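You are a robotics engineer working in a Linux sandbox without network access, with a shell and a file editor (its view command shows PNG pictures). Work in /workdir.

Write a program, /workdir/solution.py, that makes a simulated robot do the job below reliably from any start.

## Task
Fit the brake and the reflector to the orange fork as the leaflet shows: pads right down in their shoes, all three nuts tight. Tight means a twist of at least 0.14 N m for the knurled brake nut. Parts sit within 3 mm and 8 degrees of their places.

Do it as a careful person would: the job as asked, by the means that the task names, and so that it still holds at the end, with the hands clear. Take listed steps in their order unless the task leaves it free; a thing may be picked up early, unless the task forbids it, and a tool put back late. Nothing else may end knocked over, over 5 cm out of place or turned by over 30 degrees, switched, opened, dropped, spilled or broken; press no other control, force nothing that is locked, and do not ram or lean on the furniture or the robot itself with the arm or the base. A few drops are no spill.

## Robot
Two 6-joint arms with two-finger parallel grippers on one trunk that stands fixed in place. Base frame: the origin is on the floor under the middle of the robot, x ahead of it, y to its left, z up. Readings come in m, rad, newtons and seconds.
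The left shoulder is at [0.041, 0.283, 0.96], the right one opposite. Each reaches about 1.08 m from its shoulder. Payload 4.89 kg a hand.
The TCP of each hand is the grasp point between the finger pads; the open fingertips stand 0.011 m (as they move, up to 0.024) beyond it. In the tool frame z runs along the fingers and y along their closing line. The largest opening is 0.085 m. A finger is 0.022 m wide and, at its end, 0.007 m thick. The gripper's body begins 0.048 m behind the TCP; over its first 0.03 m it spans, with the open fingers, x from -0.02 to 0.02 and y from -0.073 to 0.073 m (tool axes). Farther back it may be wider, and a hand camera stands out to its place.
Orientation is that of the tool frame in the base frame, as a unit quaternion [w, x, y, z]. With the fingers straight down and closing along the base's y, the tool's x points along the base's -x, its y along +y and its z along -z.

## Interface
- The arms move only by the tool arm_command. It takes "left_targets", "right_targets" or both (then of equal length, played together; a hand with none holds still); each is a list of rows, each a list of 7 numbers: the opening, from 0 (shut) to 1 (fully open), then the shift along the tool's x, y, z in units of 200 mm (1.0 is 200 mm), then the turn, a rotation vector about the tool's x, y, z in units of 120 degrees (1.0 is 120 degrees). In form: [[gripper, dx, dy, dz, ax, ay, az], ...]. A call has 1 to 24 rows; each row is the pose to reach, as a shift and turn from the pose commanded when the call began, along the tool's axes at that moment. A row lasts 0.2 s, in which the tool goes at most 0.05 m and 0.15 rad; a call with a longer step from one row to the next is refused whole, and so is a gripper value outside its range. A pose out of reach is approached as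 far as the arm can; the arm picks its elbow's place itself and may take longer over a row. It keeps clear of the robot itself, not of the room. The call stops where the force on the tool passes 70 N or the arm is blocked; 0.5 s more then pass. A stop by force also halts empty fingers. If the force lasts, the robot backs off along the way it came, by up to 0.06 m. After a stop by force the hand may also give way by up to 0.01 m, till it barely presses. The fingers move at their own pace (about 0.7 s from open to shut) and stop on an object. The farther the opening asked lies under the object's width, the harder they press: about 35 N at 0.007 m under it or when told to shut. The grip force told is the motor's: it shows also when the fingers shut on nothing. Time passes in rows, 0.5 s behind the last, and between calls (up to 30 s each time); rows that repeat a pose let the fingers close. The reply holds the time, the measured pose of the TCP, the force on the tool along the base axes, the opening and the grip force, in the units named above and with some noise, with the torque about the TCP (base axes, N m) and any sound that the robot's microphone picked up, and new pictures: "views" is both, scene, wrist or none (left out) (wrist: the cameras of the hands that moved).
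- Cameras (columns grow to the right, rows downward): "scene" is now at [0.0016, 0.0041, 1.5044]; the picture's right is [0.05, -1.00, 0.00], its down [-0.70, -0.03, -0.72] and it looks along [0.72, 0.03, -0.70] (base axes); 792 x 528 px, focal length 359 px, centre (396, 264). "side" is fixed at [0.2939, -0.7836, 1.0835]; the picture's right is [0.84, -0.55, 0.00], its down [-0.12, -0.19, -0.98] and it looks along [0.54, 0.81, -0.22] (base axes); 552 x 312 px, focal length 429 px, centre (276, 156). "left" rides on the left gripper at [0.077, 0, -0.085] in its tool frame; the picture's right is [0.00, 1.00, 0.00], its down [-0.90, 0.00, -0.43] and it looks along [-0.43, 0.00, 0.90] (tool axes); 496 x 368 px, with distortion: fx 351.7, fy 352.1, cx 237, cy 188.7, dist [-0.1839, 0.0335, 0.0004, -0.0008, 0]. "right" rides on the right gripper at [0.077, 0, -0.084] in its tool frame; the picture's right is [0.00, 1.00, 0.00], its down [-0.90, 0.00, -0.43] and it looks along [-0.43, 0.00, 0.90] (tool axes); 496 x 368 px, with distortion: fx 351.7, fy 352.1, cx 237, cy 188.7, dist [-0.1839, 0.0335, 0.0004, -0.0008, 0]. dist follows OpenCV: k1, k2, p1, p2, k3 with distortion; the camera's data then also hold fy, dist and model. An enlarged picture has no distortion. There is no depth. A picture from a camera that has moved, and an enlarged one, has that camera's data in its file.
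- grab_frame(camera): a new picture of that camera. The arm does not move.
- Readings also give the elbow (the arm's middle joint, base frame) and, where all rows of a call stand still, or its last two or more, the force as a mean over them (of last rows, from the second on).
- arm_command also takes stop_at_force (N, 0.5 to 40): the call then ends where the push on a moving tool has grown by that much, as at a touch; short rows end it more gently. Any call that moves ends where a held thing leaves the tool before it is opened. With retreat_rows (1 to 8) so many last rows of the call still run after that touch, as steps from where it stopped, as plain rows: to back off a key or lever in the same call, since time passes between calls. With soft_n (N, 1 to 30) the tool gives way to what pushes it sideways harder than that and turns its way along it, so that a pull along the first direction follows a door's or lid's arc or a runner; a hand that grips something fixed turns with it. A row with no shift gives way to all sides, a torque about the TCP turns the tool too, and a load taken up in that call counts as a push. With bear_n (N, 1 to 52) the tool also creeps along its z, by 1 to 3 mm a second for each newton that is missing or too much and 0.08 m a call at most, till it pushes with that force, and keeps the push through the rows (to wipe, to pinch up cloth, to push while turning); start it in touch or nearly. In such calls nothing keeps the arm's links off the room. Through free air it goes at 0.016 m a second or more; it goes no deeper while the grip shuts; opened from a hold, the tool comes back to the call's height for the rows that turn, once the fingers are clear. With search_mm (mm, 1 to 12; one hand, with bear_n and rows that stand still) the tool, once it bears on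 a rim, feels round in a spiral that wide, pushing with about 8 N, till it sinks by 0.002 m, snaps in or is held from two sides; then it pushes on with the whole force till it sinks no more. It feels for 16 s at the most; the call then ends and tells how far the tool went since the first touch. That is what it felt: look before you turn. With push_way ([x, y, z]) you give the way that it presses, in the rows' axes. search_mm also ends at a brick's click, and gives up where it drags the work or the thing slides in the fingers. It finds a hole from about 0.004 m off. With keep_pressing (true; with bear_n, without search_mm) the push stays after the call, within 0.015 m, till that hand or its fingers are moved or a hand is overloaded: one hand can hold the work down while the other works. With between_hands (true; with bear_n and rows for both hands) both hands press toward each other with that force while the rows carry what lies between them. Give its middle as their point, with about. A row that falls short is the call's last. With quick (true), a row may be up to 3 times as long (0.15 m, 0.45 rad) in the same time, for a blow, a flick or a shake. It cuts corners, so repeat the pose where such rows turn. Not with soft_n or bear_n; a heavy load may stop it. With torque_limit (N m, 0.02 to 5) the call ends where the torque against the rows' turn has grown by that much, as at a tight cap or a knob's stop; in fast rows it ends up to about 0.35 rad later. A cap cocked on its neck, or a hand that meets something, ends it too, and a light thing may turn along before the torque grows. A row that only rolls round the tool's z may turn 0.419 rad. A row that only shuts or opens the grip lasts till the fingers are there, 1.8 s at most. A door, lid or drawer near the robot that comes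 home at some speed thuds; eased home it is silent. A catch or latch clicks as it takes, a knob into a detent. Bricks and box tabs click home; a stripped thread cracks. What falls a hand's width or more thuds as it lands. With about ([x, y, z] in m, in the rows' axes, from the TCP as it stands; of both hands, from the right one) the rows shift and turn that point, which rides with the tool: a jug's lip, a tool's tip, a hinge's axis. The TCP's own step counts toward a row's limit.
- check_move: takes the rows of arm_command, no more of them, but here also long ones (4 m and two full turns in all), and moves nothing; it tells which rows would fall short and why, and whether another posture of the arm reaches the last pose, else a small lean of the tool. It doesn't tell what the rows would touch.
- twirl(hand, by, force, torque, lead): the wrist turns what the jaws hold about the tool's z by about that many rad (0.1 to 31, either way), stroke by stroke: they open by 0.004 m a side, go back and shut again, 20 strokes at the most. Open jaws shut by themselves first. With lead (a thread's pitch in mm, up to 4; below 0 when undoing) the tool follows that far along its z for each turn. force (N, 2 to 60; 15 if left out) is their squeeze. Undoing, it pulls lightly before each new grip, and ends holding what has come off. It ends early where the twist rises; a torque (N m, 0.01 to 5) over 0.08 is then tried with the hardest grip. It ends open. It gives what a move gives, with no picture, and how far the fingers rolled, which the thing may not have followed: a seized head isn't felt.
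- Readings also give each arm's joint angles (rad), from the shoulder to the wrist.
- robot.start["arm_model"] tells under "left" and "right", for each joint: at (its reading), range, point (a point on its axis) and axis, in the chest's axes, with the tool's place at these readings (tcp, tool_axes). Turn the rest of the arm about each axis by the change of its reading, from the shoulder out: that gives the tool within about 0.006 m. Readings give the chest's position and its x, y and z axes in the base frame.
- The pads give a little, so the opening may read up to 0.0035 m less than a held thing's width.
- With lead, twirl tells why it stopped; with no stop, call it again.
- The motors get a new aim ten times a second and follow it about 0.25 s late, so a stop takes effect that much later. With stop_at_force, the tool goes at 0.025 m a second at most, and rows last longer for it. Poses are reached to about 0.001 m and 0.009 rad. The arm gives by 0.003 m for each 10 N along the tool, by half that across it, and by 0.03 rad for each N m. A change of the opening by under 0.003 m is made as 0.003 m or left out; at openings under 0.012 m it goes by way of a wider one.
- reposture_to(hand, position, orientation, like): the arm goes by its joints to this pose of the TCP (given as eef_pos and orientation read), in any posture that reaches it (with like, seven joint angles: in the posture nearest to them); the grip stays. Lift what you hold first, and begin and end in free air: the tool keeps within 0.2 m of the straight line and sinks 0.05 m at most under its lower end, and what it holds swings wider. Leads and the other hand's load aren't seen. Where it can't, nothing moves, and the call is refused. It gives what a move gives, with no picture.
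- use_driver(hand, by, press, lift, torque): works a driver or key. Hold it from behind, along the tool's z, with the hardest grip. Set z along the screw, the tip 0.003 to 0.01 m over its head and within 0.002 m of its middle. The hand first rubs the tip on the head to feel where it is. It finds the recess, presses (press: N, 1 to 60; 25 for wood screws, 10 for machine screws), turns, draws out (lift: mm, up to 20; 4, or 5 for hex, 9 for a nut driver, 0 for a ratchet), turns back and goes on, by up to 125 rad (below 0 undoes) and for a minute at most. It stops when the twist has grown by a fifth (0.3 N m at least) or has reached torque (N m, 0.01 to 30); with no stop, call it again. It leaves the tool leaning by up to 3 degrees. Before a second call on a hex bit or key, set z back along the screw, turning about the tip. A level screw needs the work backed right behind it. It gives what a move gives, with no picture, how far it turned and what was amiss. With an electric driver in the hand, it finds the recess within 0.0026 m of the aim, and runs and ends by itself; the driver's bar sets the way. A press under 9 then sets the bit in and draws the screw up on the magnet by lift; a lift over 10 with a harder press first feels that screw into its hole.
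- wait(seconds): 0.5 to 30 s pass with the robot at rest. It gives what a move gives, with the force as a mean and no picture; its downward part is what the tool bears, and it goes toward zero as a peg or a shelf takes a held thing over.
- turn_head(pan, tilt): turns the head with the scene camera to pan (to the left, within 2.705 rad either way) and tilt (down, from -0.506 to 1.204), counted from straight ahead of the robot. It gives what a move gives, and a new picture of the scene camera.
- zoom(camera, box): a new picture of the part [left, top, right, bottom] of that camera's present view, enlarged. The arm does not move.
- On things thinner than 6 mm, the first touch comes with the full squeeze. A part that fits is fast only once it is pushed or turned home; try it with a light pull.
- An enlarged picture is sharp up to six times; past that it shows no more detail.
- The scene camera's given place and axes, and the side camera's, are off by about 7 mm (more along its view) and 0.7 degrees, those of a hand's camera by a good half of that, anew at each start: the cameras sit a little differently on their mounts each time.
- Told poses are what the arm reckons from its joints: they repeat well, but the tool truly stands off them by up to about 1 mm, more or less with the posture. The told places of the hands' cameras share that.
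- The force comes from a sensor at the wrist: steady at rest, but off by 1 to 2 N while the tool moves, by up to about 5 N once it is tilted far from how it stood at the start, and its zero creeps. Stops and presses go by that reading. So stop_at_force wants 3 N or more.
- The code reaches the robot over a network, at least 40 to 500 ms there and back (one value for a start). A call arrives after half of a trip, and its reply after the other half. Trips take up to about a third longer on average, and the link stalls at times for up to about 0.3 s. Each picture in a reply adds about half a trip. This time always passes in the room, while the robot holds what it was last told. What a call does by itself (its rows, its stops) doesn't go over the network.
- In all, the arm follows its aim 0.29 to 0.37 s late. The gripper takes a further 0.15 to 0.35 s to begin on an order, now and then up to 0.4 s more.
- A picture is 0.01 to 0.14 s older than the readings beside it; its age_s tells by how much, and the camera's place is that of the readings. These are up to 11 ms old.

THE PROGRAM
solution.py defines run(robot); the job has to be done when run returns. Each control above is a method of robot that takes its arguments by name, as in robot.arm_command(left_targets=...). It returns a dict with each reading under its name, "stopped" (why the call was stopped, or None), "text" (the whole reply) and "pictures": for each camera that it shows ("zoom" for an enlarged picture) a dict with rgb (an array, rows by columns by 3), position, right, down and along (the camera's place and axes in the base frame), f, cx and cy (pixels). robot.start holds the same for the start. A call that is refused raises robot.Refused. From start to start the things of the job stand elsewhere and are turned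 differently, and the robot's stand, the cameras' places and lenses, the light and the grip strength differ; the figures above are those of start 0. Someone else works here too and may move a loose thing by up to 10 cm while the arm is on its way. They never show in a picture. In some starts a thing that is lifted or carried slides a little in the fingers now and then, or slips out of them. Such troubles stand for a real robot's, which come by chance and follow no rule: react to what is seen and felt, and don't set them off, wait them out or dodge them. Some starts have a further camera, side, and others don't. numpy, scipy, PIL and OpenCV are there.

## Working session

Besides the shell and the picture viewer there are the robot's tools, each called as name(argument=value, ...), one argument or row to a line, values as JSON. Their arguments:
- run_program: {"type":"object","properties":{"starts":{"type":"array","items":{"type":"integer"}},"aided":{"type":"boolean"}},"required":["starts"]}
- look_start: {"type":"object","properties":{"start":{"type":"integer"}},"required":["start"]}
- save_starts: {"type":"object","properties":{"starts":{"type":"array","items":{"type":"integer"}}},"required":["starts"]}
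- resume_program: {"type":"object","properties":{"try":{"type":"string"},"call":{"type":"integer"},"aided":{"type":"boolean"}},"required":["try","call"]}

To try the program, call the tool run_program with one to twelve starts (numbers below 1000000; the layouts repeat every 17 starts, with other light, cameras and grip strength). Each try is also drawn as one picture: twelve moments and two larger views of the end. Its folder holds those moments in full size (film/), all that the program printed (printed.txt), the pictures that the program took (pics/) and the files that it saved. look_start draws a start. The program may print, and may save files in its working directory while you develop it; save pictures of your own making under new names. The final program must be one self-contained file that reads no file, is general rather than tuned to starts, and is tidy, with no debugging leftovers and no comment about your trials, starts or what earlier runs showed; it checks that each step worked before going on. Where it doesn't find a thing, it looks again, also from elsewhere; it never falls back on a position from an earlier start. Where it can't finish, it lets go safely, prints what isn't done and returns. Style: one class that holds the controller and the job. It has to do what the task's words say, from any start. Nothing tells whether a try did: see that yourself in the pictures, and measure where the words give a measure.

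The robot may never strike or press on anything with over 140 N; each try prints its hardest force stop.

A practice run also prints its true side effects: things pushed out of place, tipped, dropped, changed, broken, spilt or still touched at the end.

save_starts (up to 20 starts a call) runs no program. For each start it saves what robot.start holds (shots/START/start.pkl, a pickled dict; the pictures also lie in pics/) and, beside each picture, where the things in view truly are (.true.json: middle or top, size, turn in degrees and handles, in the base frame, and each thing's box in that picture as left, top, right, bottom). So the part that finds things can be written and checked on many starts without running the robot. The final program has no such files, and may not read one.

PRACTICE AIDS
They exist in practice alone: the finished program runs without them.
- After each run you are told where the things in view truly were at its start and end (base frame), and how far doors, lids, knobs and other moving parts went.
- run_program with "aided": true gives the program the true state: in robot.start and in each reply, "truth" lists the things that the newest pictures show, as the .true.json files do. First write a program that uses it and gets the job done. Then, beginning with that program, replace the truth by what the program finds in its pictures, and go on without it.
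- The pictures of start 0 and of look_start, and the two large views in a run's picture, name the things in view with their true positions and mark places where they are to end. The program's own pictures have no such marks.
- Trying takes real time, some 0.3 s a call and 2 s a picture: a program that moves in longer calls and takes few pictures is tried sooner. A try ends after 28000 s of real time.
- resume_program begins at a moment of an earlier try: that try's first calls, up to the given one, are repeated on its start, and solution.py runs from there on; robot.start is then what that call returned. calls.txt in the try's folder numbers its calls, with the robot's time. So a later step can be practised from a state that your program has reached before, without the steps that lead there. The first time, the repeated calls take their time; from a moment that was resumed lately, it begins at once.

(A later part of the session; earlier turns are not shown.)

```bash
cd /workdir; cat src/a_geom.py src/b_kit.py
```

```text
"""Fit the rim brake and the reflector to the fork in its jig.

Lengths are in mm, angles in rad, and a pose is a 4 x 4 matrix. The kit's frame
lies on the board, midway between the two brake studs, with x toward the crown.
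A part's frame lies at its leading end, with z up once it is fitted.
"""
import contextlib
import functools
import itertools
from types import SimpleNamespace as Record

import cv2
import numpy as np
from numpy.linalg import inv, norm
from scipy.optimize import least_squares
from scipy.spatial.distance import cdist
from scipy.spatial.transform import Rotation

HANDS = ("left", "right")
DEG = np.pi / 180
UP = np.array([0.0, 0.0, 1.0])
LEVEL = np.array([1, 1, 0, 0, 0, 1])  # the shifts and turns that are open to a thing on a table
PINCH = np.array([0.0, 0.0, 17.0])  # where the fingers hold a part, in the tool's frame
SHOULDERS = {"left": np.array([60, 420, 960]), "right": np.array([60, -420, 960])}


# ------------------------------------------------------------------ poses and arms

def unit(v):
    return v / np.maximum(norm(v, axis=-1, keepdims=True), 1e-12)


def twist(values):
    """Poses from rows of a shift and a rotation vector."""
    values = np.asarray(values, float)
    poses = np.broadcast_to(np.eye(4), values.shape[:-1] + (4, 4)).copy()
    poses[..., :3, :3] = Rotation.from_rotvec(values[..., 3:]).as_matrix()
    poses[..., :3, 3] = values[..., :3]
    return poses


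def untwist(pose):
    return np.r_[pose[:3, 3], Rotation.from_matrix(pose[:3, :3]).as_rotvec()]


def shift(x=0.0, y=0.0, z=0.0):
    return twist([x, y, z, 0, 0, 0])


def turn(x=0.0, y=0.0, z=0.0):
    return twist([0, 0, 0, x, y, z])


def from_axes(x, y, z, origin):
    pose = np.eye(4)
    pose[:3] = np.column_stack([x, y, z, origin])
    left, _, right = np.linalg.svd(pose[:3, :3])
    pose[:3, :3] = left @ right
    return pose


def carry(pose, points):
    """Points given in a pose's frame, in the frame around it; takes a stack of poses too."""
    return points @ np.swapaxes(pose[..., :3, :3], -1, -2) + pose[..., None, :3, 3]


def swung(axis, pose, start, end, step=0.14):
    """A pose turned round the z of `axis` in even steps from one angle to another."""
    angles = np.linspace(start, end, int(abs(end - start) / step) + 2)
    return axis @ twist(np.outer(angles, [0, 0, 0, 0, 0, 1])) @ inv(axis) @ pose


def leaning(lean, heading):
    """The tool leaning toward a heading, its closing line level and its camera on top."""
    return turn(z=heading) @ turn(y=-lean) @ turn(x=np.pi)


def wrist_joints(hand, tools):
    """Where the three joints of the wrist lie at these tool poses, from the hand back to the forearm."""
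    side = 1 if hand == "right" else -1
    last = tools[..., :3, 3] - 242 * tools[..., :3, 2]
    way = last - SHOULDERS[hand]
    pan = np.arctan2(way[..., 1], way[..., 0]) - side * np.arcsin(np.minimum(1, 134 / norm(way[..., :2], axis=-1)))
    across = np.stack([-np.sin(pan), np.cos(pan), 0 * pan], -1)
    middle = last - 100 * unit(np.cross(tools[..., :3, 2], across))
    return np.stack([last, middle, middle - side * 134 * across], -2)


def posture(hand, tools):
    """The roll of the last joint at these tool poses, and the reach to spare (below 0: none)."""
    last, middle, first = np.moveaxis(wrist_joints(hand, tools), -2, 0)
    roll = np.arctan2(((last - middle) * tools[..., :3, 1]).sum(-1), ((middle - last) * tools[..., :3, 0]).sum(-1))
    bent = abs((unit(middle - first) * tools[..., :3, 2]).sum(-1)) < 0.92
    return roll, np.where(bent, 816 - norm(first - SHOULDERS[hand], axis=-1), -1.0)


def reach(hand, tools):
    """The reach to spare, or below 0 where the last joint is too near its stop."""
    roll, spare = posture(hand, tools)
    return np.where(abs(roll) < 2.95, spare, -1.0)


# ------------------------------------------------------------------ shapes

def circle(radius, x=0.0, y=0.0, corners=32):
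    angles = (np.arange(corners) + 0.5) * 2 * np.pi / corners
    return np.c_[x + radius * np.cos(angles), y + radius * np.sin(angles)]


def oblong(x0, x1, y0, y1):
    return np.array([(x0, y0), (x1, y0), (x1, y1), (x0, y1)], float)


def prism(outline, z0, z1, upper=None, axes=(0, 1, 2)):
    """A convex solid between two outlines."""
    ends = (outline, z0), (outline if upper is None else upper, z1)
    return [np.c_[np.array(flat, float), np.full(len(flat), z)][:, axes] for flat, z in ends]


def box(x0, x1, y0, y1, z0, z1):
    return prism(oblong(x0, x1, y0, y1), z0, z1)


def rod(radius, z0, z1, x=0.0, y=0.0, tip=None):
    return prism(circle(radius, x, y), z0, z1, circle(tip or radius, x, y))


def rim(outline, z):
    """An edge in an upward face, such as the mouth of a hole."""
    return prism(outline, z, z)[:1]


def moved(pose, pieces):
    return [[carry(pose, end) for end in piece] for piece in pieces]


def make_shape(pieces, step=1.5):
    """Convex solids, and points along their edges with the two faces that meet there."""
    solids, edges = [], []
    for piece in pieces:
        low, high = piece[0], piece[-1]
        low_next, high_next, n = np.roll(low, -1, 0), np.roll(high, -1, 0), len(low)
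        if len(piece) == 1:
            up = unit(np.cross(low[1] - low[0], low[2] - low[1]))
            edges += [(a, b, up, up, False, -1) for a, b in zip(low, low_next)]
            continue
        lid = np.cross(low[1] - low[0], low[2] - low[1])
        faces = unit(np.vstack([np.cross(low_next - low, high - low), lid, lid]))
        anchors, corners = np.vstack([low, low[0], high[0]]), np.vstack(piece)
        middle = corners.mean(0)
        faces *= np.sign(((anchors - middle) * faces).sum(1))[:, None]
        for i in range(n):
            edges += [(low[i], low_next[i], faces[i], faces[n], False, len(solids)),
                      (high[i], high_next[i], faces[i], faces[n + 1], False, len(solids)),
                      (low[i], high[i], faces[i], faces[(i - 1) % n], n > 12, len(solids))]
        solids.append(Record(faces=faces, levels=(faces * anchors).sum(1), corners=corners, middle=middle,
                             radius=norm(corners - middle, axis=1).max()))
    start, end, face_a, face_b, smooth, owner = (np.array(column) for column in zip(*edges))
    counts = np.maximum(1, np.round(norm(end - start, axis=1) / step)).astype(int)
    edge = np.repeat(np.arange(len(start)), counts)
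    part = np.concatenate([(np.arange(count) + 0.5) / count for count in counts])
    points = start[edge] + (end - start)[edge] * part[:, None]
    bare = np.ones(len(points), bool)
    for index, solid in enumerate(solids):
        bare &= np.isin(owner[edge], (index, -1)) | (outside([solid], points) > 0.1)
    edge = edge[bare]
    return Record(solids=solids, points=points[bare], along=unit(end - start)[edge],
                  face_a=face_a[edge], face_b=face_b[edge], smooth=smooth[edge])


def outside(solids, points):
    """About how far each point lies outside the solids."""
    return np.min([(points @ solid.faces.T - solid.levels).max(-1) for solid in solids], 0)


def filling(shape, count):
    """Points spread evenly through a shape."""
    cloud = np.random.default_rng(0).uniform(shape.points.min(0), shape.points.max(0), (40 * count, 3))
    return cloud[outside(shape.solids, cloud) < 0][:count]


def hidden(solids, points, eye):
    """Which points have one of the solids between themselves and the eye."""
    covered, rays = np.zeros(len(points), bool), unit(points - eye)
    for solid in solids:
        offset = solid.middle - eye
        near = np.flatnonzero(offset @ offset - (rays @ offset) ** 2 < solid.radius ** 2)
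        if len(near):
            rate = (eye - points[near]) @ solid.faces.T
            cross = (solid.levels - 0.08 - points[near] @ solid.faces.T) / np.where(rate, rate, 1e-9)
            covered[near] |= np.where(rate < 0, cross, 0).max(1).clip(0) < np.where(rate < 0, 1, cross).min(1)
    return covered


def finger_tip(gap):
    """How far the fingertips stand beyond the TCP."""
    return 24 - 13 * (max(gap - 10, 0) / 75) ** 2


def finger_boxes(gap):
    """The finger on the tool's +y side, as boxes."""
    tip, half = finger_tip(gap), gap / 2
    return [(-11, 11, half, half + 7, tip - 38, tip), (-8, 8, half, half + 14, tip - 50, tip - 9),
            (-20, 20, half, half + 27, -50, tip - 42)]


@functools.lru_cache(None)
def hand_boxes(gap):
    """The middles and half sizes of boxes round the +y side of a hand and its camera, and the whole hand's corners."""
    tip = finger_tip(gap)
    links = [(-8, 8, gap / 2, gap / 2 + 22, tip - 50, tip - 28), (-9, 9, 0, 34 + gap / 2.2, -78, tip - 46),
             (-20, 20, 0, 55 + gap / 5, -90, -50)]
    boxes = np.array(finger_boxes(gap) + links + [(-38, 38, 0, 63, -165, -78), (40, 100, 0, 45, -118, -68),
                                                  (-46, 46, 0, 46, -290, -165)])
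    middles, halves = (boxes[:, 1::2] + boxes[:, ::2]) / 2, (boxes[:, 1::2] - boxes[:, ::2]) / 2
    corners = (middles[:, None] + halves[:, None] * list(itertools.product((-1, 1), repeat=3))).reshape(-1, 3)
    return middles, halves, np.vstack([corners, corners * [1, -1, 1]])


def fingers(gap):
    finger = [box(*sides) for sides in finger_boxes(gap)]
    return make_shape(finger + moved(turn(z=np.pi), finger), 50)


# ------------------------------------------------------------------ the kit

def brake_arm(side):
    """The cradle arm has its shoe on the side +1, the clamp arm on the side -1."""
    pieces = [rod(11.5, 0, 16), rod(1.4, -3.3, 0, x=-9),
              prism([(0, -8.4), (42, -7.2), (42, 6.1), (0, 8.4)], 6.9, 16),
              prism([(42, -7.2), (102.5, 2.2), (102.5, 9.5), (42, 6.1)], 6.9, 16),
              prism(circle(3, 30, 11, 16), 4, 16.3, axes=(0, 2, 1)), box(25.6, 34.4, -13.6, -6, 6.5, 15.5),
              box(21, 39, 16.3, 19.5, -33, 16), box(21, 39, 16.3, 24.1, -35, -33),
              prism([(21, 19.5), (23.5, 19.5), (25, 24.1), (21, 24.1)], -33, 16),
              prism([(39, 19.5), (36.5, 19.5), (35, 24.1), (39, 24.1)], -33, 16),
              box(96, 107.7, 0, 11.8, 5.6, 17) if side > 0 else prism(circle(5.7, 97.6, 5.9, 6), 16, 19.8)]
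    return moved(np.diag([1, side, 1, 1]), pieces) + [rim(circle(5.1), 16)]


def pad():
    whole = [(-6, -3.93), (6, -3.93), (3.8, 3.93), (-3.8, 3.93)]
    end = [(-4.8, -3.05), (4.8, -3.05), (2.55, 3.05), (-2.55, 3.05)]
    return [prism(end, 0, 1.8, whole), prism(whole, 2, 58), prism(whole, 58.2, 60, end)]


def booster():
    """Its holes count fourfold, since its outline tells little of how it is turned."""
    angles = np.linspace(-122, 122, 25) * DEG
    spine = np.c_[29.9 + 51.7 * np.cos(angles), 50 * np.sin(angles)]
    out = 8.9 * unit(np.c_[50 * np.cos(angles), 51.7 * np.sin(angles)])
    inner, outer = spine - out, spine + out
    return ([prism([inner[i], outer[i], outer[i + 1], inner[i + 1]], 0, 5) for i in range(len(angles) - 1)]
            + [piece for y in (-42, 42) for piece in [rod(9, 0, 5, y=y)] + 4 * [rim(circle(3.5, y=y), 5)]])


def reflector():
    body = [(28, -22), (32, -26), (60, -26), (64, -22), (64, 22), (60, 26), (32, 26), (28, 22)]
    return [box(-9, 29, -9, 9, 0, 3), prism(body, 0, 8), box(30.4, 61.5, -23.5, 23.5, 8, 10.1),
            rim(circle(3.5), 3), rim(circle(2.95, 19), 3)]


def ring(radius, height):
    return [rod(radius, 0, height), rim(circle(3.95), height)]


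def boss():
    return [box(-14, 12, -11, 11, -5, 0), rod(4, 0, 15.7), rod(3, 15.7, 41.2), rod(3, 41.2, 43, tip=2),
            rim(oblong(-11, -7, -2, 2), 0)]


def crown():
    return [box(-10, 52, -9.4, 9.4, -8, 0), rod(3, 0, 11.5), rod(3, 11.5, 13, tip=2), rod(2.5, 0, 5.5, x=19)]


def rest():
    return [rod(6, 0, 42), rod(4, 42, 50), box(69, 81, -15, 15, 0, 47)]


def pocket():
    return [box(-11, 11, -8.7, 8.7, 0, 14), rim(oblong(-7, 7, -4.7, 4.7), 14)]


def peg():
    return [rod(5.2, 0, 12), rod(2.6, 12, 14.5, tip=2.2)]


def tubes(radius, height, *bends):
    """Level tubes from each point of the board to the next."""
    return [moved(shift(x0, y0, height) @ turn(z=np.arctan2(y1 - y0, x1 - x0)) @ turn(y=np.pi / 2),
                  [prism(circle(radius, corners=16), 0, np.hypot(x1 - x0, y1 - y0))])[0]
            for (x0, y0), (x1, y1) in zip(bends, bends[1:])]


def make_thing(name, pieces, pose, **more):
    """Something on the board, with a thinned cloud of its points for keeping clear of it."""
    shape = make_shape(pieces)
    cloud = shape.points[np.unique(np.round(shape.points / 2), axis=0, return_index=True)[1]]
    return Record(name=name, pieces=pieces, shape=shape, pose=pose, cloud=cloud, **more)


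def make_part(name, pieces, colour, home, sites, stands=(), marks=((0, 0, 0),), sight=0.0, is_round=False, flip=None,
              lying=(np.eye(4),), propped=()):
    """A loose part. Each site is a point between two faces to grip, their heading, their distance and a cost.

    As it is fitted, the camera should see its marks, looking `sight` away from straight down. It is the same
    again after a `flip`. It rests on the board at the tilts `lying`, and against something at those `propped`.
    """
    part = make_thing(name, pieces, home, colour=colour, sites=sites, stands=stands, marks=np.array(marks, float),
                      sight=sight, is_round=is_round, fitted=False, nudges=0, twist=0.0, last_seen=None, misses=[])
    part.filling = filling(part.shape, 70)
    part.middle = shift(*part.filling.mean(0))
    part.size = norm(part.shape.points - part.middle[:3, 3], axis=1).max()
    part.spins = np.array([turn(z=count * SPIN) for count in range(round(2 * np.pi / SPIN) if is_round else 1)])
    part.flips = [np.eye(4)] if flip is None else [np.eye(4), flip]
    part.lying, part.propped = ([shift(z=-carry(tilt @ inv(part.middle), part.cloud)[:, 2].min()) @ tilt @ inv(part.middle)
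                                 for tilt in tilts] for tilts in (lying, propped))
    return part


def squared(part, pose):
    """The pose tipped about the part's middle to the nearest tilt at which it lies or stands."""
    alike = np.vstack([pose @ flip @ part.spins for flip in part.flips])
    ups = np.vstack([alike[:, :3, :3] @ lie[2, :3] for lie in part.lying + part.propped])
    up, middle = ups[ups[:, 2].argmax()], shift(*(pose @ part.middle)[:3, 3])
    return middle @ turn(*unit(np.cross(up, UP)) * np.arccos(min(up[2], 1))) @ inv(middle) @ pose


def make_seat(base, pose, depth, drop=0.0, push=0.0, play=3.5, slew=np.pi, threaded=False):
    """A place on a base, reached straight down through `depth`.

    The last `drop` of that is left to gravity, or else the part is pushed home with `push` newtons.
    A part is on its seat when it shows no more than `play` above it and `slew` askew.
    """
    return Record(base=base, pose=pose, depth=depth, drop=drop, push=push, play=play, slew=slew, threaded=threaded)


def pose_on(seat, height=0.0):
    return seat.base.pose @ shift(z=height) @ seat.pose


def offset(part, seat):
    """The shift and the turn of a part from where it lies on a seat."""
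    return untwist(inv(pose_on(seat)) @ part.pose)


def is_caught(part, seat):
    """Whether a part is so far down its way to a seat that it can't fall off."""
    off = offset(part, seat)
    return norm(off[:2]) < 3 and -4 < off[2] < seat.depth / 2 + 3


def is_on(part, seat):
    off = offset(part, seat)
    return norm(off[:2]) < 2 and -4 < off[2] < seat.play and abs(off[5]) <= seat.slew * (1 + part.nudges)


def ground(points, margin=4):
    """The height to stay above at these points of the kit's frame, allowing for clutter off the board."""
    x, y = points[..., 0], points[..., 1]
    on_plate, on_board = ((abs(x - x0) < half_x + margin) & (abs(y - y0) < half_y + margin)
                          for x0, y0, half_x, half_y in ((17, 0, 208, 68), (0, -75, 420, 160)))
    zones = [abs(x - 110) > 800, y > 150, (abs(x) > 460) & (y > -60), on_plate, on_board]
    return np.select(zones, [1000, 260, 130, 6, 0], -9)


def heights(part, pose):
    """How far above the ground the points of a part lie, with the benefit of the doubt near an edge."""
    points = carry(pose, part.cloud)
    return points[:, 2] - ground(points, -3)


BENCH_HEIGHT = 740
NUT_WIDTH, PITCH = 18, 1
TIGHT, SURELY_TIGHT = 0.14, 0.165  # N m: the twist asked for, and the same with a margin for the sensor's noise
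REGRIP_COST = 2
SPIN, FIRST_TURN = 7.5 * DEG, 30 * DEG
NEAR, FAR, CROWN = shift(0, -42, 66), shift(0, 42, 66), shift(135, 0, 68)
STUDS = moved(NEAR, boss()) + moved(FAR, boss()) + moved(CROWN, crown())
LEGS = [tube for side in (-1, 1) for tube in tubes(11.5, 48, *np.array(
    [(-240, 52), (70, 46), (95, 39), (113, 22), (119, 0)]) * [1, side])]
PLATE = [box(-190, 225, -68, 68, 0, 6)]
JIG = (LEGS + PLATE + tubes(19, 48, (120, 0), (150, 0)) + tubes(15, 48, (150, 0), (255, 0))
       + [box(75, 87, -7, 7, 6, 96), box(205, 219, -18, 18, 6, 66), box(202, 222, -22, 22, 6, 46)]
       + [box(-178, -150, y - 17, y + 17, 6, 67) for y in (-51, 51)])
```

```bash
cd /workdir; cat src/c_vision.py
```

```text
# ------------------------------------------------------------------ pictures

def make_view(picture, mount=np.eye(4), screens=()):
    """An undistorted picture with its camera, and the shapes that stand in its way."""
    told = from_axes(picture["right"], picture["down"], picture["along"], 1000 * np.array(picture["position"]))
    image = cv2.GaussianBlur(np.log(picture["rgb"].astype("f4") + 25), (0, 0), 0.7)
    return Record(rgb=picture["rgb"], image=image, told=told, camera=told @ mount, f=picture["f"],
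                  centre=np.array([picture["cx"], picture["cy"]]) - 0.5, screens=list(screens), edges=None)


def project(view, points):
    local = (points - view.camera[:3, 3]) @ view.camera[:3, :3]
    return local[..., :2] / np.maximum(local[..., 2:], 1) * view.f + view.centre


def in_frame(view, pixels):
    return ((pixels > 3) & (pixels < np.array(view.rgb.shape[1::-1]) - 4)).all(-1)


def pixel_index(view, pixels):
    index = np.clip(pixels + 0.5, 0, np.array(view.rgb.shape[1::-1]) - 1).astype(int)
    return index[..., 1], index[..., 0]


def pixels_per_mm(view, point):
    return view.f / norm(point - view.camera[:3, 3])


def calibrate(views):
    """How a hand's camera truly sits on its mount, from the points that several views share.

    Gives that pose and the points, or None where the views share too few.
    """
    sift, features, pairs = cv2.SIFT_create(contrastThreshold=0.015), [], []
    for view in views:
        spots, looks = sift.detectAndCompute(cv2.cvtColor(view.rgb, cv2.COLOR_RGB2GRAY), None)
        if len(spots) > 10:
            flat = (np.array([spot.pt for spot in spots]) - 0.25 - view.centre) / view.f
            features.append((view.told, np.c_[flat, np.ones(len(flat))], looks))
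    for (told_a, rays_a, looks_a), (told_b, rays_b, looks_b) in itertools.combinations(features, 2):
        if norm((told_a - told_b)[:3, 3]) > 20:
            pairs += [(told_a, rays_a[best.queryIdx], told_b, rays_b[best.trainIdx])
                      for best, second in cv2.BFMatcher().knnMatch(looks_a, looks_b, k=2)
                      if best.distance < 0.7 * second.distance]
    if len(pairs) < 60:
        return None
    told_a, rays_a, told_b, rays_b = (np.array(column) for column in zip(*pairs))

    def crossings(values):
        a, b = told_a @ twist(values), told_b @ twist(values)
        way_a, way_b = np.einsum("nij,nj->ni", a[:, :3, :3], rays_a), np.einsum("nij,nj->ni", b[:, :3, :3], rays_b)
        across, base = np.cross(way_a, way_b), (b - a)[:, :3, 3]
        depth = (np.cross(base, way_b) * across).sum(1) / (across ** 2).sum(1)
        return (unit(across) * base).sum(1) * 220 / depth, a[:, :3, 3] + way_a * depth[:, None], depth

    values, usual = np.zeros(6), np.repeat([50, 0.1], 3)
    misses, _, depth = crossings(values)
    sound = (abs(misses) < 12) & (depth > 80) & (depth < 450)
    for scale in (3, 1, 0.3):
        values = least_squares(lambda v: np.r_[crossings(v)[0][sound], v / usual], values,
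                               loss="cauchy", f_scale=scale, x_scale=usual).x
    misses, points, _ = crossings(values)
    points = points[sound & (abs(misses) < 0.5)]
    return (twist(values), points) if len(points) > 50 else None


def visible(view, shape, pose, screens=()):
    """The numbers of the shape's edge points that show in a view."""
    eye = view.camera[None, :3, 3]
    own_eye = carry(inv(pose), eye)[0]
    sight = unit(own_eye - shape.points)
    front_a, front_b = (sight * shape.face_a).sum(1) > 0, (sight * shape.face_b).sum(1) > 0
    seen = np.flatnonzero(np.where(shape.smooth, front_a != front_b, front_a | front_b)
                          & (abs((sight * shape.along).sum(1)) < 0.96)
                          & in_frame(view, project(view, carry(pose, shape.points))))
    for other, place in [(shape, pose)] + [screen for screen in (*view.screens, *screens) if screen[0] is not shape]:
        points = carry(inv(place) @ pose, shape.points[seen])
        seen = seen[~hidden(other.solids, points, carry(inv(place), eye)[0])]
    return seen


def edge_distances(view):
    """For each of eight directions, how far each pixel is from an edge that runs that way."""
    if view.edges is None:
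        smooth = cv2.GaussianBlur(view.image, (0, 0), 1.0)
        dx, dy = (cv2.Sobel(smooth, cv2.CV_32F, *order) * 1000 for order in ((1, 0), (0, 1)))
        level = max(2.5 * np.median(np.hypot(dx, dy).max(2)), 120)
        on_edge = cv2.Canny(dx.astype("i2"), dy.astype("i2"), 0.7 * level, 1.4 * level, L2gradient=True) > 0
        way = np.arctan2(-2 * (dx * dy).sum(2), (dy ** 2 - dx ** 2).sum(2))
        view.edges = np.array([
            cv2.distanceTransform(np.uint8(~(on_edge & (np.cos(way - k * np.pi / 4) > 0.7))), cv2.DIST_L2, 3)
            for k in range(8)])
    return view.edges


def edge_hits(view, shape, chosen, poses, tolerance):
    """For each pose and each of the chosen edge points, how near a like edge of the picture lies: from 0 to 1."""
    pixels = project(view, carry(poses, shape.points[chosen]))
    way = project(view, carry(poses, shape.points[chosen] + shape.along[chosen])) - pixels
    sector = np.round(np.arctan2(way[..., 1], way[..., 0]) * 8 / np.pi).astype(int) % 8
    distance = edge_distances(view)[(sector, *pixel_index(view, pixels))]
    return 1 / (1 + (distance / max(1, tolerance * pixels_per_mm(view, poses[0, :3, 3]))) ** 2)


def edge_scores(views, shape, poses, tolerance, screens=()):
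    """For poses much like the first, the share of the shape's edges that the pictures bear out."""
    hits = [np.zeros((len(poses), 10))]
    for view in views:
        seen = visible(view, shape, poses[0], screens)
        hits.append(edge_hits(view, shape, seen[::1 + len(seen) // 250], poses, tolerance))
    return np.hstack(hits).mean(1)


def outline_scores(views, shape, poses, tolerance):
    """Like edge_scores for poses of all kinds, without regard to what hides an edge."""
    chosen, scores = np.random.default_rng(0).permutation(np.flatnonzero(~shape.smooth))[:80], []
    for view in views:
        eyes = carry(inv(poses), view.camera[None, :3, 3])[:, 0]
        front = np.any([eyes @ faces.T > (shape.points[chosen] * faces).sum(1)
                        for faces in (shape.face_a[chosen], shape.face_b[chosen])], 0)
        scores.append((edge_hits(view, shape, chosen, poses, tolerance) * front).sum(1) / front.sum(1))
    return np.mean(scores, 0)


def edge_planes(view, shape, pose, seen, span):
    """Seek a picture's edge within span of each point: planes through the eye, and their weights."""
    points = carry(pose, shape.points[seen])
    pixels = project(view, points)
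    along = unit(project(view, points + shape.along[seen] @ pose[:3, :3].T) - pixels)
    across, scale = along[:, ::-1] * [-1, 1], pixels_per_mm(view, points.mean(0))
    width = max(span * scale, 2)
    steps, profile = np.arange(-np.ceil(width) - 1.5, np.ceil(width) + 1.6, 0.5), 0
    for aside in np.array([-1, 0, 1]) * max(1, 0.4 * scale):
        grid = (pixels[:, None] + across[:, None] * steps[:, None] + along[:, None] * aside).astype("f4")
        profile = profile + cv2.remap(view.image, grid, None, cv2.INTER_LINEAR, borderMode=cv2.BORDER_REPLICATE) / 3
    slope, steps = norm(profile[:, 2:] - profile[:, :-2], axis=2), steps[2:-2]
    before, here, after = slope[:, :-2], slope[:, 1:-1], slope[:, 2:]
    merit = np.where((here >= before) & (here >= after), np.sqrt(here) * np.exp(-(steps / width) ** 2), 0)
    best = np.arange(len(seen)), merit.argmax(1)
    offset = steps[best[1]] + 0.25 * (before - after)[best] / np.minimum((before - 2 * here + after)[best], -1e-9)
    level = ((pixels - view.centre) * across).sum(1) + offset
    planes = unit(np.c_[across, -level / view.f]) @ view.camera[:3, :3].T
    return planes, np.where(merit[best] > 0, np.minimum(1, here[best] / 0.08), 0)


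def fit(views, shape, guess, slack, about=None, screens=()):
    """The pose near a guess at which a shape's edges lie on those in the pictures, and how well.

    slack is the likely error of the guess, along and about the axes of the frame `about`.
    """
    about = guess if about is None else about
    slack, rest, rng = np.maximum(slack, 1e-4), inv(about) @ guess, np.random.default_rng(0)
    extent = max(norm(carry(rest, shape.points).std(0)), 4)
    tolerance, herd = slack[:3].max() / 2, np.zeros((1, 6))
    spread = 1.3 * slack
    while tolerance > 0.3:
        herd = np.vstack([herd, herd[rng.integers(len(herd), size=700)] + spread * rng.normal(size=(700, 6))])
        scores = edge_scores(views, shape, about @ twist(herd) @ rest, tolerance, screens)
        herd = herd[np.argsort(0.002 * ((herd / slack) ** 2).sum(1) - scores)[:25]]
        spread = np.minimum(0.5 * slack, tolerance * np.repeat([1, 1 / extent], 3))
        tolerance *= 0.65
    values = herd[0]
    for span in (1.2, 0.8, 0.6, 0.4, 0.4):
        pose, rows = about @ twist(values) @ rest, [np.zeros((0, 8))]
        for view in views:
            seen = visible(view, shape, pose, screens)
            if len(seen):
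                planes, weights = edge_planes(view, shape, pose, seen, span)
                points = carry(pose, shape.points[seen])
                own, arms = planes @ about[:3, :3], carry(inv(about), points) - values[:3]
                misses = ((points - view.camera[:3, 3]) * planes).sum(1)
                rows.append(np.c_[own, np.cross(arms, own), misses, weights])
        rows, change = np.vstack(rows), np.zeros(6)
        slopes, misses, weights = rows[:, :6], rows[:, 6], rows[:, 7]
        for _ in range(5):
            weighed = slopes.T * weights ** 2 / (1 + ((misses + slopes @ change) * 3 / span) ** 2) / 0.5 ** 2
            change = -np.linalg.solve(weighed @ slopes + np.diag(slack ** -2), weighed @ misses + values / slack ** 2)
        values = values + change
    pose = about @ twist(values) @ rest
    return pose, edge_scores(views, shape, pose[None], 0.4, screens)[0]


def tint(view, colour):
    """How much each pixel has a colour, from 0 to 1; most of them count against the board's wood."""
    red, green, blue = cv2.split(view.image)
    wood = (red - blue > -0.05) & (red - blue < 0.7) & (red > np.percentile(red, 25))
    redness, yellowness = (hue - np.median(hue[wood] if wood.any() else hue) for hue in (red - green, green - blue))
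    shades = {"orange": [(red - blue - 0.8) / 0.3], "blue": [(blue - red - 0.05) / 0.2],
              "grey": [(-redness - yellowness - 0.05) / 0.12, (redness + 0.25) / 0.08],
              "red": [(redness - 0.3) / 0.2, (0.55 * redness - yellowness) / 0.1],
              "brass": [(yellowness - 0.1) / 0.15, (0.25 - redness) / 0.1]}[colour]
    return np.min(shades, 0).clip(0, 1)


def uncovered(view, screens):
    """1 at the pixels that none of these shapes covers, else 0."""
    mask = np.ones(view.rgb.shape[:2], "u1")
    for shape, pose in (*view.screens, *screens):
        for solid in shape.solids:
            corners = project(view, carry(pose, solid.corners)).clip(-9999, 9999)
            cv2.fillConvexPoly(mask, cv2.convexHull(corners.astype("i4")), 0)
    return cv2.erode(mask, np.ones((7, 7)))


def blob_scorer(views, cues, coarse, known=()):
    """A function of poses and a blur that tells how well they put points on blobs of their colour.

    cues are pairs of a colour and points in the thing's frame. What the known shapes cover is passed over.
    """
    tints = [(view, points, tint(view, colour) * uncovered(view, known)) for view in views for colour, points in cues]

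    def blurred(shade, spread):
        size = (2 * int(1.22 * spread) + 1,) * 2
        return cv2.blur(cv2.blur(shade, size), size)

    def score(poses, blur):
        scores, shown = np.zeros(len(poses)), np.ones(len(poses))
        for view, points, shade in tints:
            scale = pixels_per_mm(view, poses[:, :3, 3].mean(0))
            blobs = blurred(shade, 0.6 * blur * scale) - blurred(shade, (1.2 * blur + 0.6 * coarse) * scale)
            pixels = project(view, carry(poses, points))
            inside = in_frame(view, pixels)
            scores += (blobs[pixel_index(view, pixels)] * inside).mean(1)
            shown += inside.mean(1)
        return scores / np.sqrt(shown * len(tints) ** 2 / (len(tints) + 1))

    return score


def ranked(score, poses, blur):
    """The poses in the order of their scores, best first, and those scores."""
    poses = np.random.default_rng(0).permutation(poses)
    scores = np.concatenate([score(batch, blur) for batch in np.array_split(poses, 1 + len(poses) // 3000)])
    order = np.argsort(-scores)
    return poses[order], scores[order]


def hunt(score, poses, points, jitter, coarse, count):
    """Up to `count` unlike poses of a thing with these points, bred from the given ones, and their scores.

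    The blur shrinks from `coarse` as they breed; jitter weighs the base's six axes.
    """
    rng, extent = np.random.default_rng(0), max(norm(points.std(0)), 6)
    for blur in np.geomspace(coarse, coarse / 6, 9):
        poses, scores = (column[:3000] for column in ranked(score, poses, blur))
        order, marks, leaders = np.arange(len(poses)), carry(poses, points[:12]), []
        while len(order) and len(leaders) < 3 * count:
            leaders.append(order[0])
            unlike = norm(marks - marks[0], axis=2).mean(1) > 0.4 * extent
            order, marks = order[unlike], marks[unlike]
        best, scores = poses[leaders], scores[leaders]
        steps = twist(rng.normal(size=(120 * len(best), 6)) * jitter * blur * np.repeat([0.6, 0.6 / extent], 3))
        poses = np.repeat(best, 120, 0)
        pivots = carry(poses, points.mean(0)[None])[:, 0]
        steps[:, :3, 3] += pivots - np.einsum("nij,nj->ni", steps[:, :3, :3], pivots)
        poses = np.vstack([best, steps @ poses])
    return best[:count], scores[:count]
```

```bash
cd /workdir; cat src/d_control.py
```

```text
# ------------------------------------------------------------------ the robot and the job

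class BrakeFitter:
    """Drives the two arms and does the leaflet's steps. A RuntimeError tells of a mishap."""

    def __init__(self, robot):
        self.robot, self.reply = robot, robot.start
        self.aim = {hand: self.tool(hand) for hand in HANDS}
        self.opening = {hand: self.gap(hand) for hand in HANDS}
        self.lens = {hand: robot.start["pictures"][hand] for hand in HANDS}
        self.eye = {hand: inv(self.tool(hand)) @ make_view(self.lens[hand]).told for hand in HANDS}
        self.mount = {hand: np.eye(4) for hand in HANDS}
        self.hand = self.kit = self.load = self.grip = self.width = self.origin = None
        self.lay_out()

    # ---- readings

    def tool(self, hand):
        w, x, y, z = self.reply[f"{hand}_orientation"]
        return twist(np.r_[1000 * np.array(self.reply[f"{hand}_eef_pos"]), Rotation.from_quat([x, y, z, w]).as_rotvec()])

    def gap(self, hand):
        return 1000 * self.reply[f"{hand}_finger_gap"]

    def force(self):
        return np.array(self.reply[f"{self.hand}_wrist_force"])

    # ---- motion of the hand in use

    def play(self, steps, **options):
        """Go through pairs of a tool pose and an opening; says whether one of the options stopped that."""
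        hand = self.hand
        for first in range(0, len(steps), 18):
            batch, back = steps[first:first + 18], inv(self.aim[hand])
            if first:
                batch = [(pose, self.opening[hand]) for pose in self.line(self.aim[hand], batch[0][0], 48)[:-1]] + batch
            rows = [[min(1.0, opening / 85), *(untwist(back @ pose) / np.repeat([200, 120 * DEG], 3)).tolist()]
                    for pose, opening in batch]
            self.reply = self.robot.arm_command(**{f"{hand}_targets": rows}, **options)
            self.aim[hand], self.opening[hand] = batch[-1]
            self.take_bearings(0 if self.reply["stopped"] else 5)
            if self.load is not None and abs(self.gap(hand) - self.width + 1) > 3.5:
                self.lose(self.load, self.tool(hand) @ self.grip)
            if self.reply["stopped"]:
                if not options:
                    raise RuntimeError(self.reply["stopped"])
                return True
        return False

    def take_bearings(self, tolerance):
        """Reckon from where the tool stands, if that is farther than this from where it was sent."""
        stray = untwist(inv(self.aim[self.hand]) @ self.tool(self.hand))
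        if max(norm(stray[:3]), 100 * norm(stray[3:])) > tolerance:
            self.aim[self.hand] = self.tool(self.hand)

    def follow(self, poses, **options):
        return self.play([(pose, self.opening[self.hand]) for pose in poses], **options)

    def line(self, start, goal, step=40):
        """Poses along a straight way, each within one row of the last."""
        way, swing = (goal - start)[:3, 3], untwist(inv(start) @ goal)[3:]
        count = int(max(norm(way) / step, norm(swing) / 0.13)) + 1
        return [shift(*way * part) @ start @ turn(*swing * part) for part in np.arange(1, count + 1) / count]

    def move(self, goal, step=40, **options):
        return self.follow(self.line(self.aim[self.hand], goal, step), **options)

    def settle(self, goal, grip, size, tolerance):
        """Come down to the goal till a thing of this size, held with this grip, is right over its place."""
        aim, points = goal, carry(grip, np.array([[0, size, 0], [0, -size, 0]]))
        for _ in range(6):
            self.follow(self.line(self.aim[self.hand], shift(z=4) @ aim) + [shift(z=2) @ aim, aim])
            tool = self.tool(self.hand)
            miss = norm((carry(tool, points) - carry(goal, points))[:, :2], axis=1).max()
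            if miss < tolerance:
                break
            aim = self.aim[self.hand] @ twist(0.8 * untwist(inv(tool) @ goal))
        if miss > 2.5:
            raise RuntimeError("the hand can't get over its place")

    def set_opening(self, opening):
        self.play([(self.aim[self.hand], opening)])

    def crossing(self, start, goal):
        """Poses between two in free air, spinning the way round that the last joint allows."""
        leans, spins = [], []
        for pose in (start, goal):
            hinge = np.cross(-UP, pose[:3, 2])
            leans.append(unit(hinge) * np.arctan2(norm(hinge), -pose[2, 2]))
            upright = turn(*-leans[-1]) @ pose
            spins.append(np.arctan2(upright[1, 0], upright[0, 0]))
        way, swing = (goal - start)[:3, 3], leans[1] - leans[0]
        for spin in (spins[1] - spins[0] + np.pi) % (2 * np.pi) - np.pi + np.array([0, -2, 2]) * np.pi:
            count = int(max(norm(way) / 36, (norm(swing) + abs(spin)) / 0.13)) + 1
            poses = np.array([shift(*start[:3, 3] + way * part) @ turn(*leans[0] + swing * part)
                              @ turn(z=spins[0] + spin * part) @ turn(x=np.pi) for part in np.linspace(0, 1, count + 1)])
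            if abs(np.diff(posture(self.hand, poses)[0])).max() < 1.5:
                return poses
        raise RuntimeError("the wrist has no way to its next pose")

    def travel(self, goal, land=True):
        """Rise as far as needed, cross, and come down to the goal or stay clear above it."""
        start = self.aim[self.hand]
        level, cloud = self.crossing(start, goal), self.obstacles()
        gap, room = (85, 7) if self.load is None else (self.gap(self.hand), 11)
        for floor in min(start[2, 3], goal[2, 3]) + np.arange(0, 301, 15):
            poses = level.copy()
            poses[:, 2, 3] = np.maximum(poses[:, 2, 3], floor)
            for _ in range(40):
                poses[posture(self.hand, poses)[1] < 2, 0, 3] -= 3
            between = [pose for a, b in zip(poses, poses[1:]) for pose in self.line(a, b, 12)]
            if self.kit is None or all(self.clearance(self.hand, inv(self.kit) @ pose, gap, cloud, self.load) > room
                                       for pose in between):
                break
        stops = [start, *poses] + [goal] * land
        self.follow([pose for a, b in zip(stops, stops[1:]) if abs(a - b).max() > 1e-3 for pose in self.line(a, b, 45)])
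        self.take_bearings(1)

    def use(self, hand):
        """Make this the hand in use, with the other one out of the way."""
        if self.hand not in (None, hand):
            self.park()
        self.hand = hand

    def park(self):
        side = 1 if self.hand == "left" else -1
        self.travel(shift(560, 400 * side, 1040) @ leaning(0.2, -0.9 * side))

    # ---- keeping clear

    def things(self, *left_out):
        return [thing for thing in self.fixtures + self.parts
                if thing.pose is not None and not any(thing is other for other in (self.load, *left_out))]

    def obstacles(self, *left_out):
        return np.vstack([carry(thing.pose, thing.cloud) for thing in self.things(*left_out)])

    def clearance(self, hand, tool, gap, cloud, load=None):
        """About how far the hand and wrist stay from the cloud and the ground, all in the kit's frame.

        The ground counts as 1 mm lower, since the fingertips may touch it.
        """
        middles, halves, corners = hand_boxes(round(gap))
        joints = carry(inv(self.kit), wrist_joints(hand, self.kit @ tool))
        lowest = np.vstack([carry(tool, corners), joints - 62 * UP, joints + [62, 62, 0], joints - [62, 0, 0]])
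        least = (lowest[:, 2] - ground(lowest)).min() + 1
        low = cloud[cloud[:, 2] > lowest[:, 2].min() - 12]
        if len(low):
            x, y, z = carry(inv(tool), low).T
            near = (abs(x) < 112) & (abs(y) < 112) & (z < 36)
            near = np.array([x[near], abs(y[near]), z[near]])
            least = min(least, cdist(joints, low).min() - 62)
            least = (abs(near - middles[..., None]) - halves[..., None]).max(1).min(initial=least)
        if load is not None:
            least = min(least, heights(load, tool @ self.grip).min(), self.part_clearance(load, tool @ self.grip, cloud))
        return least

    def part_clearance(self, part, pose, cloud):
        near = carry(inv(pose), cloud[norm(cloud - (pose @ part.middle)[:3, 3], axis=1) < part.size + 15])
        return outside(part.shape.solids, near).min(initial=15)

    # ---- looking

    def look(self, point=None, half=None):
        """A view from the hand in use, whole or enlarged to show `half` mm each way from a point."""
        hand, lens = self.hand, self.lens[self.hand]
        size = np.array(lens["rgb"].shape[1::-1], float)
        centre = extent = size / 2
        if point is not None:
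            local = carry(inv(self.tool(hand) @ self.eye[hand] @ self.mount[hand]), point[None])[0]
            flat = local[:2] / local[2]
            bent = flat * (1 + lens["dist"][0] * (flat @ flat) + lens["dist"][1] * (flat @ flat) ** 2)
            extent = size * np.clip(lens["f"] * half / local[2] / size[1], 1 / 11, 0.5)
            centre = np.clip(bent * lens["f"] + [lens["cx"], lens["cy"]], extent, size - extent)
        shown = self.robot.zoom(camera=hand, box=[*(centre - extent).tolist(), *(centre + extent).tolist()])
        screens = [(fingers(self.gap(hand)), self.tool(hand))]
        if self.load is not None:
            screens.append((self.load.shape, self.tool(hand) @ self.grip))
        return make_view(shown["pictures"]["zoom"], self.mount[hand], screens)

    def vantages(self, hand, point, distance):
        """Tool poses that the hand can take with its camera on a point, from unlike sides and distances."""
        side, cloud = (-1 if hand == "left" else 1), self.obstacles()
        for lean, heading, farther in ((25, 40, 0.2), (50, 35, -0.1), (45, 100, 0.15), (-5, 100, -0.1), (-5, 35, 0.1),
                                       (62, 70, 0.1), (62, 35, 0.25), (45, 65, -0.1), (25, 75, 0)):
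            pose = leaning(lean * DEG, side * heading * DEG)
            pose = shift(*point - (pose @ self.eye[hand] @ shift(z=distance * (1 + farther)))[:3, 3]) @ pose
            if reach(hand, pose) > 4 and self.clearance(hand, inv(self.kit) @ pose, 85, cloud) > 20:
                yield pose

    def inspect(self, point, half, count, distance=210):
        """Views of a point of the kit's frame from several sides."""
        point, views = carry(self.kit, np.array([point]))[0], []
        if self.load is None:
            self.opening[self.hand] = 85
        for pose in itertools.islice(self.vantages(self.hand, point, distance), count):
            self.travel(pose)
            views.append(self.look(point, half))
        return views

    def look_twice(self, tool, point, half):
        """Two views of a point from either side of a tool pose, drawn back so that the fingers hide little."""
        views = []
        for back, aside in ((45, 30), (30, -25)):
            self.travel(shift(*aside * unit(tool[:2, 1]) - back * unit(tool[:2, 0])) @ tool, land=False)
            views.append(self.look(point, half))
        return views

    def screens(self, *left_out):
        """What on the board may hide a thing from the camera."""
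        return [(thing.shape, self.kit @ thing.pose) for thing in self.things(*left_out)]
```

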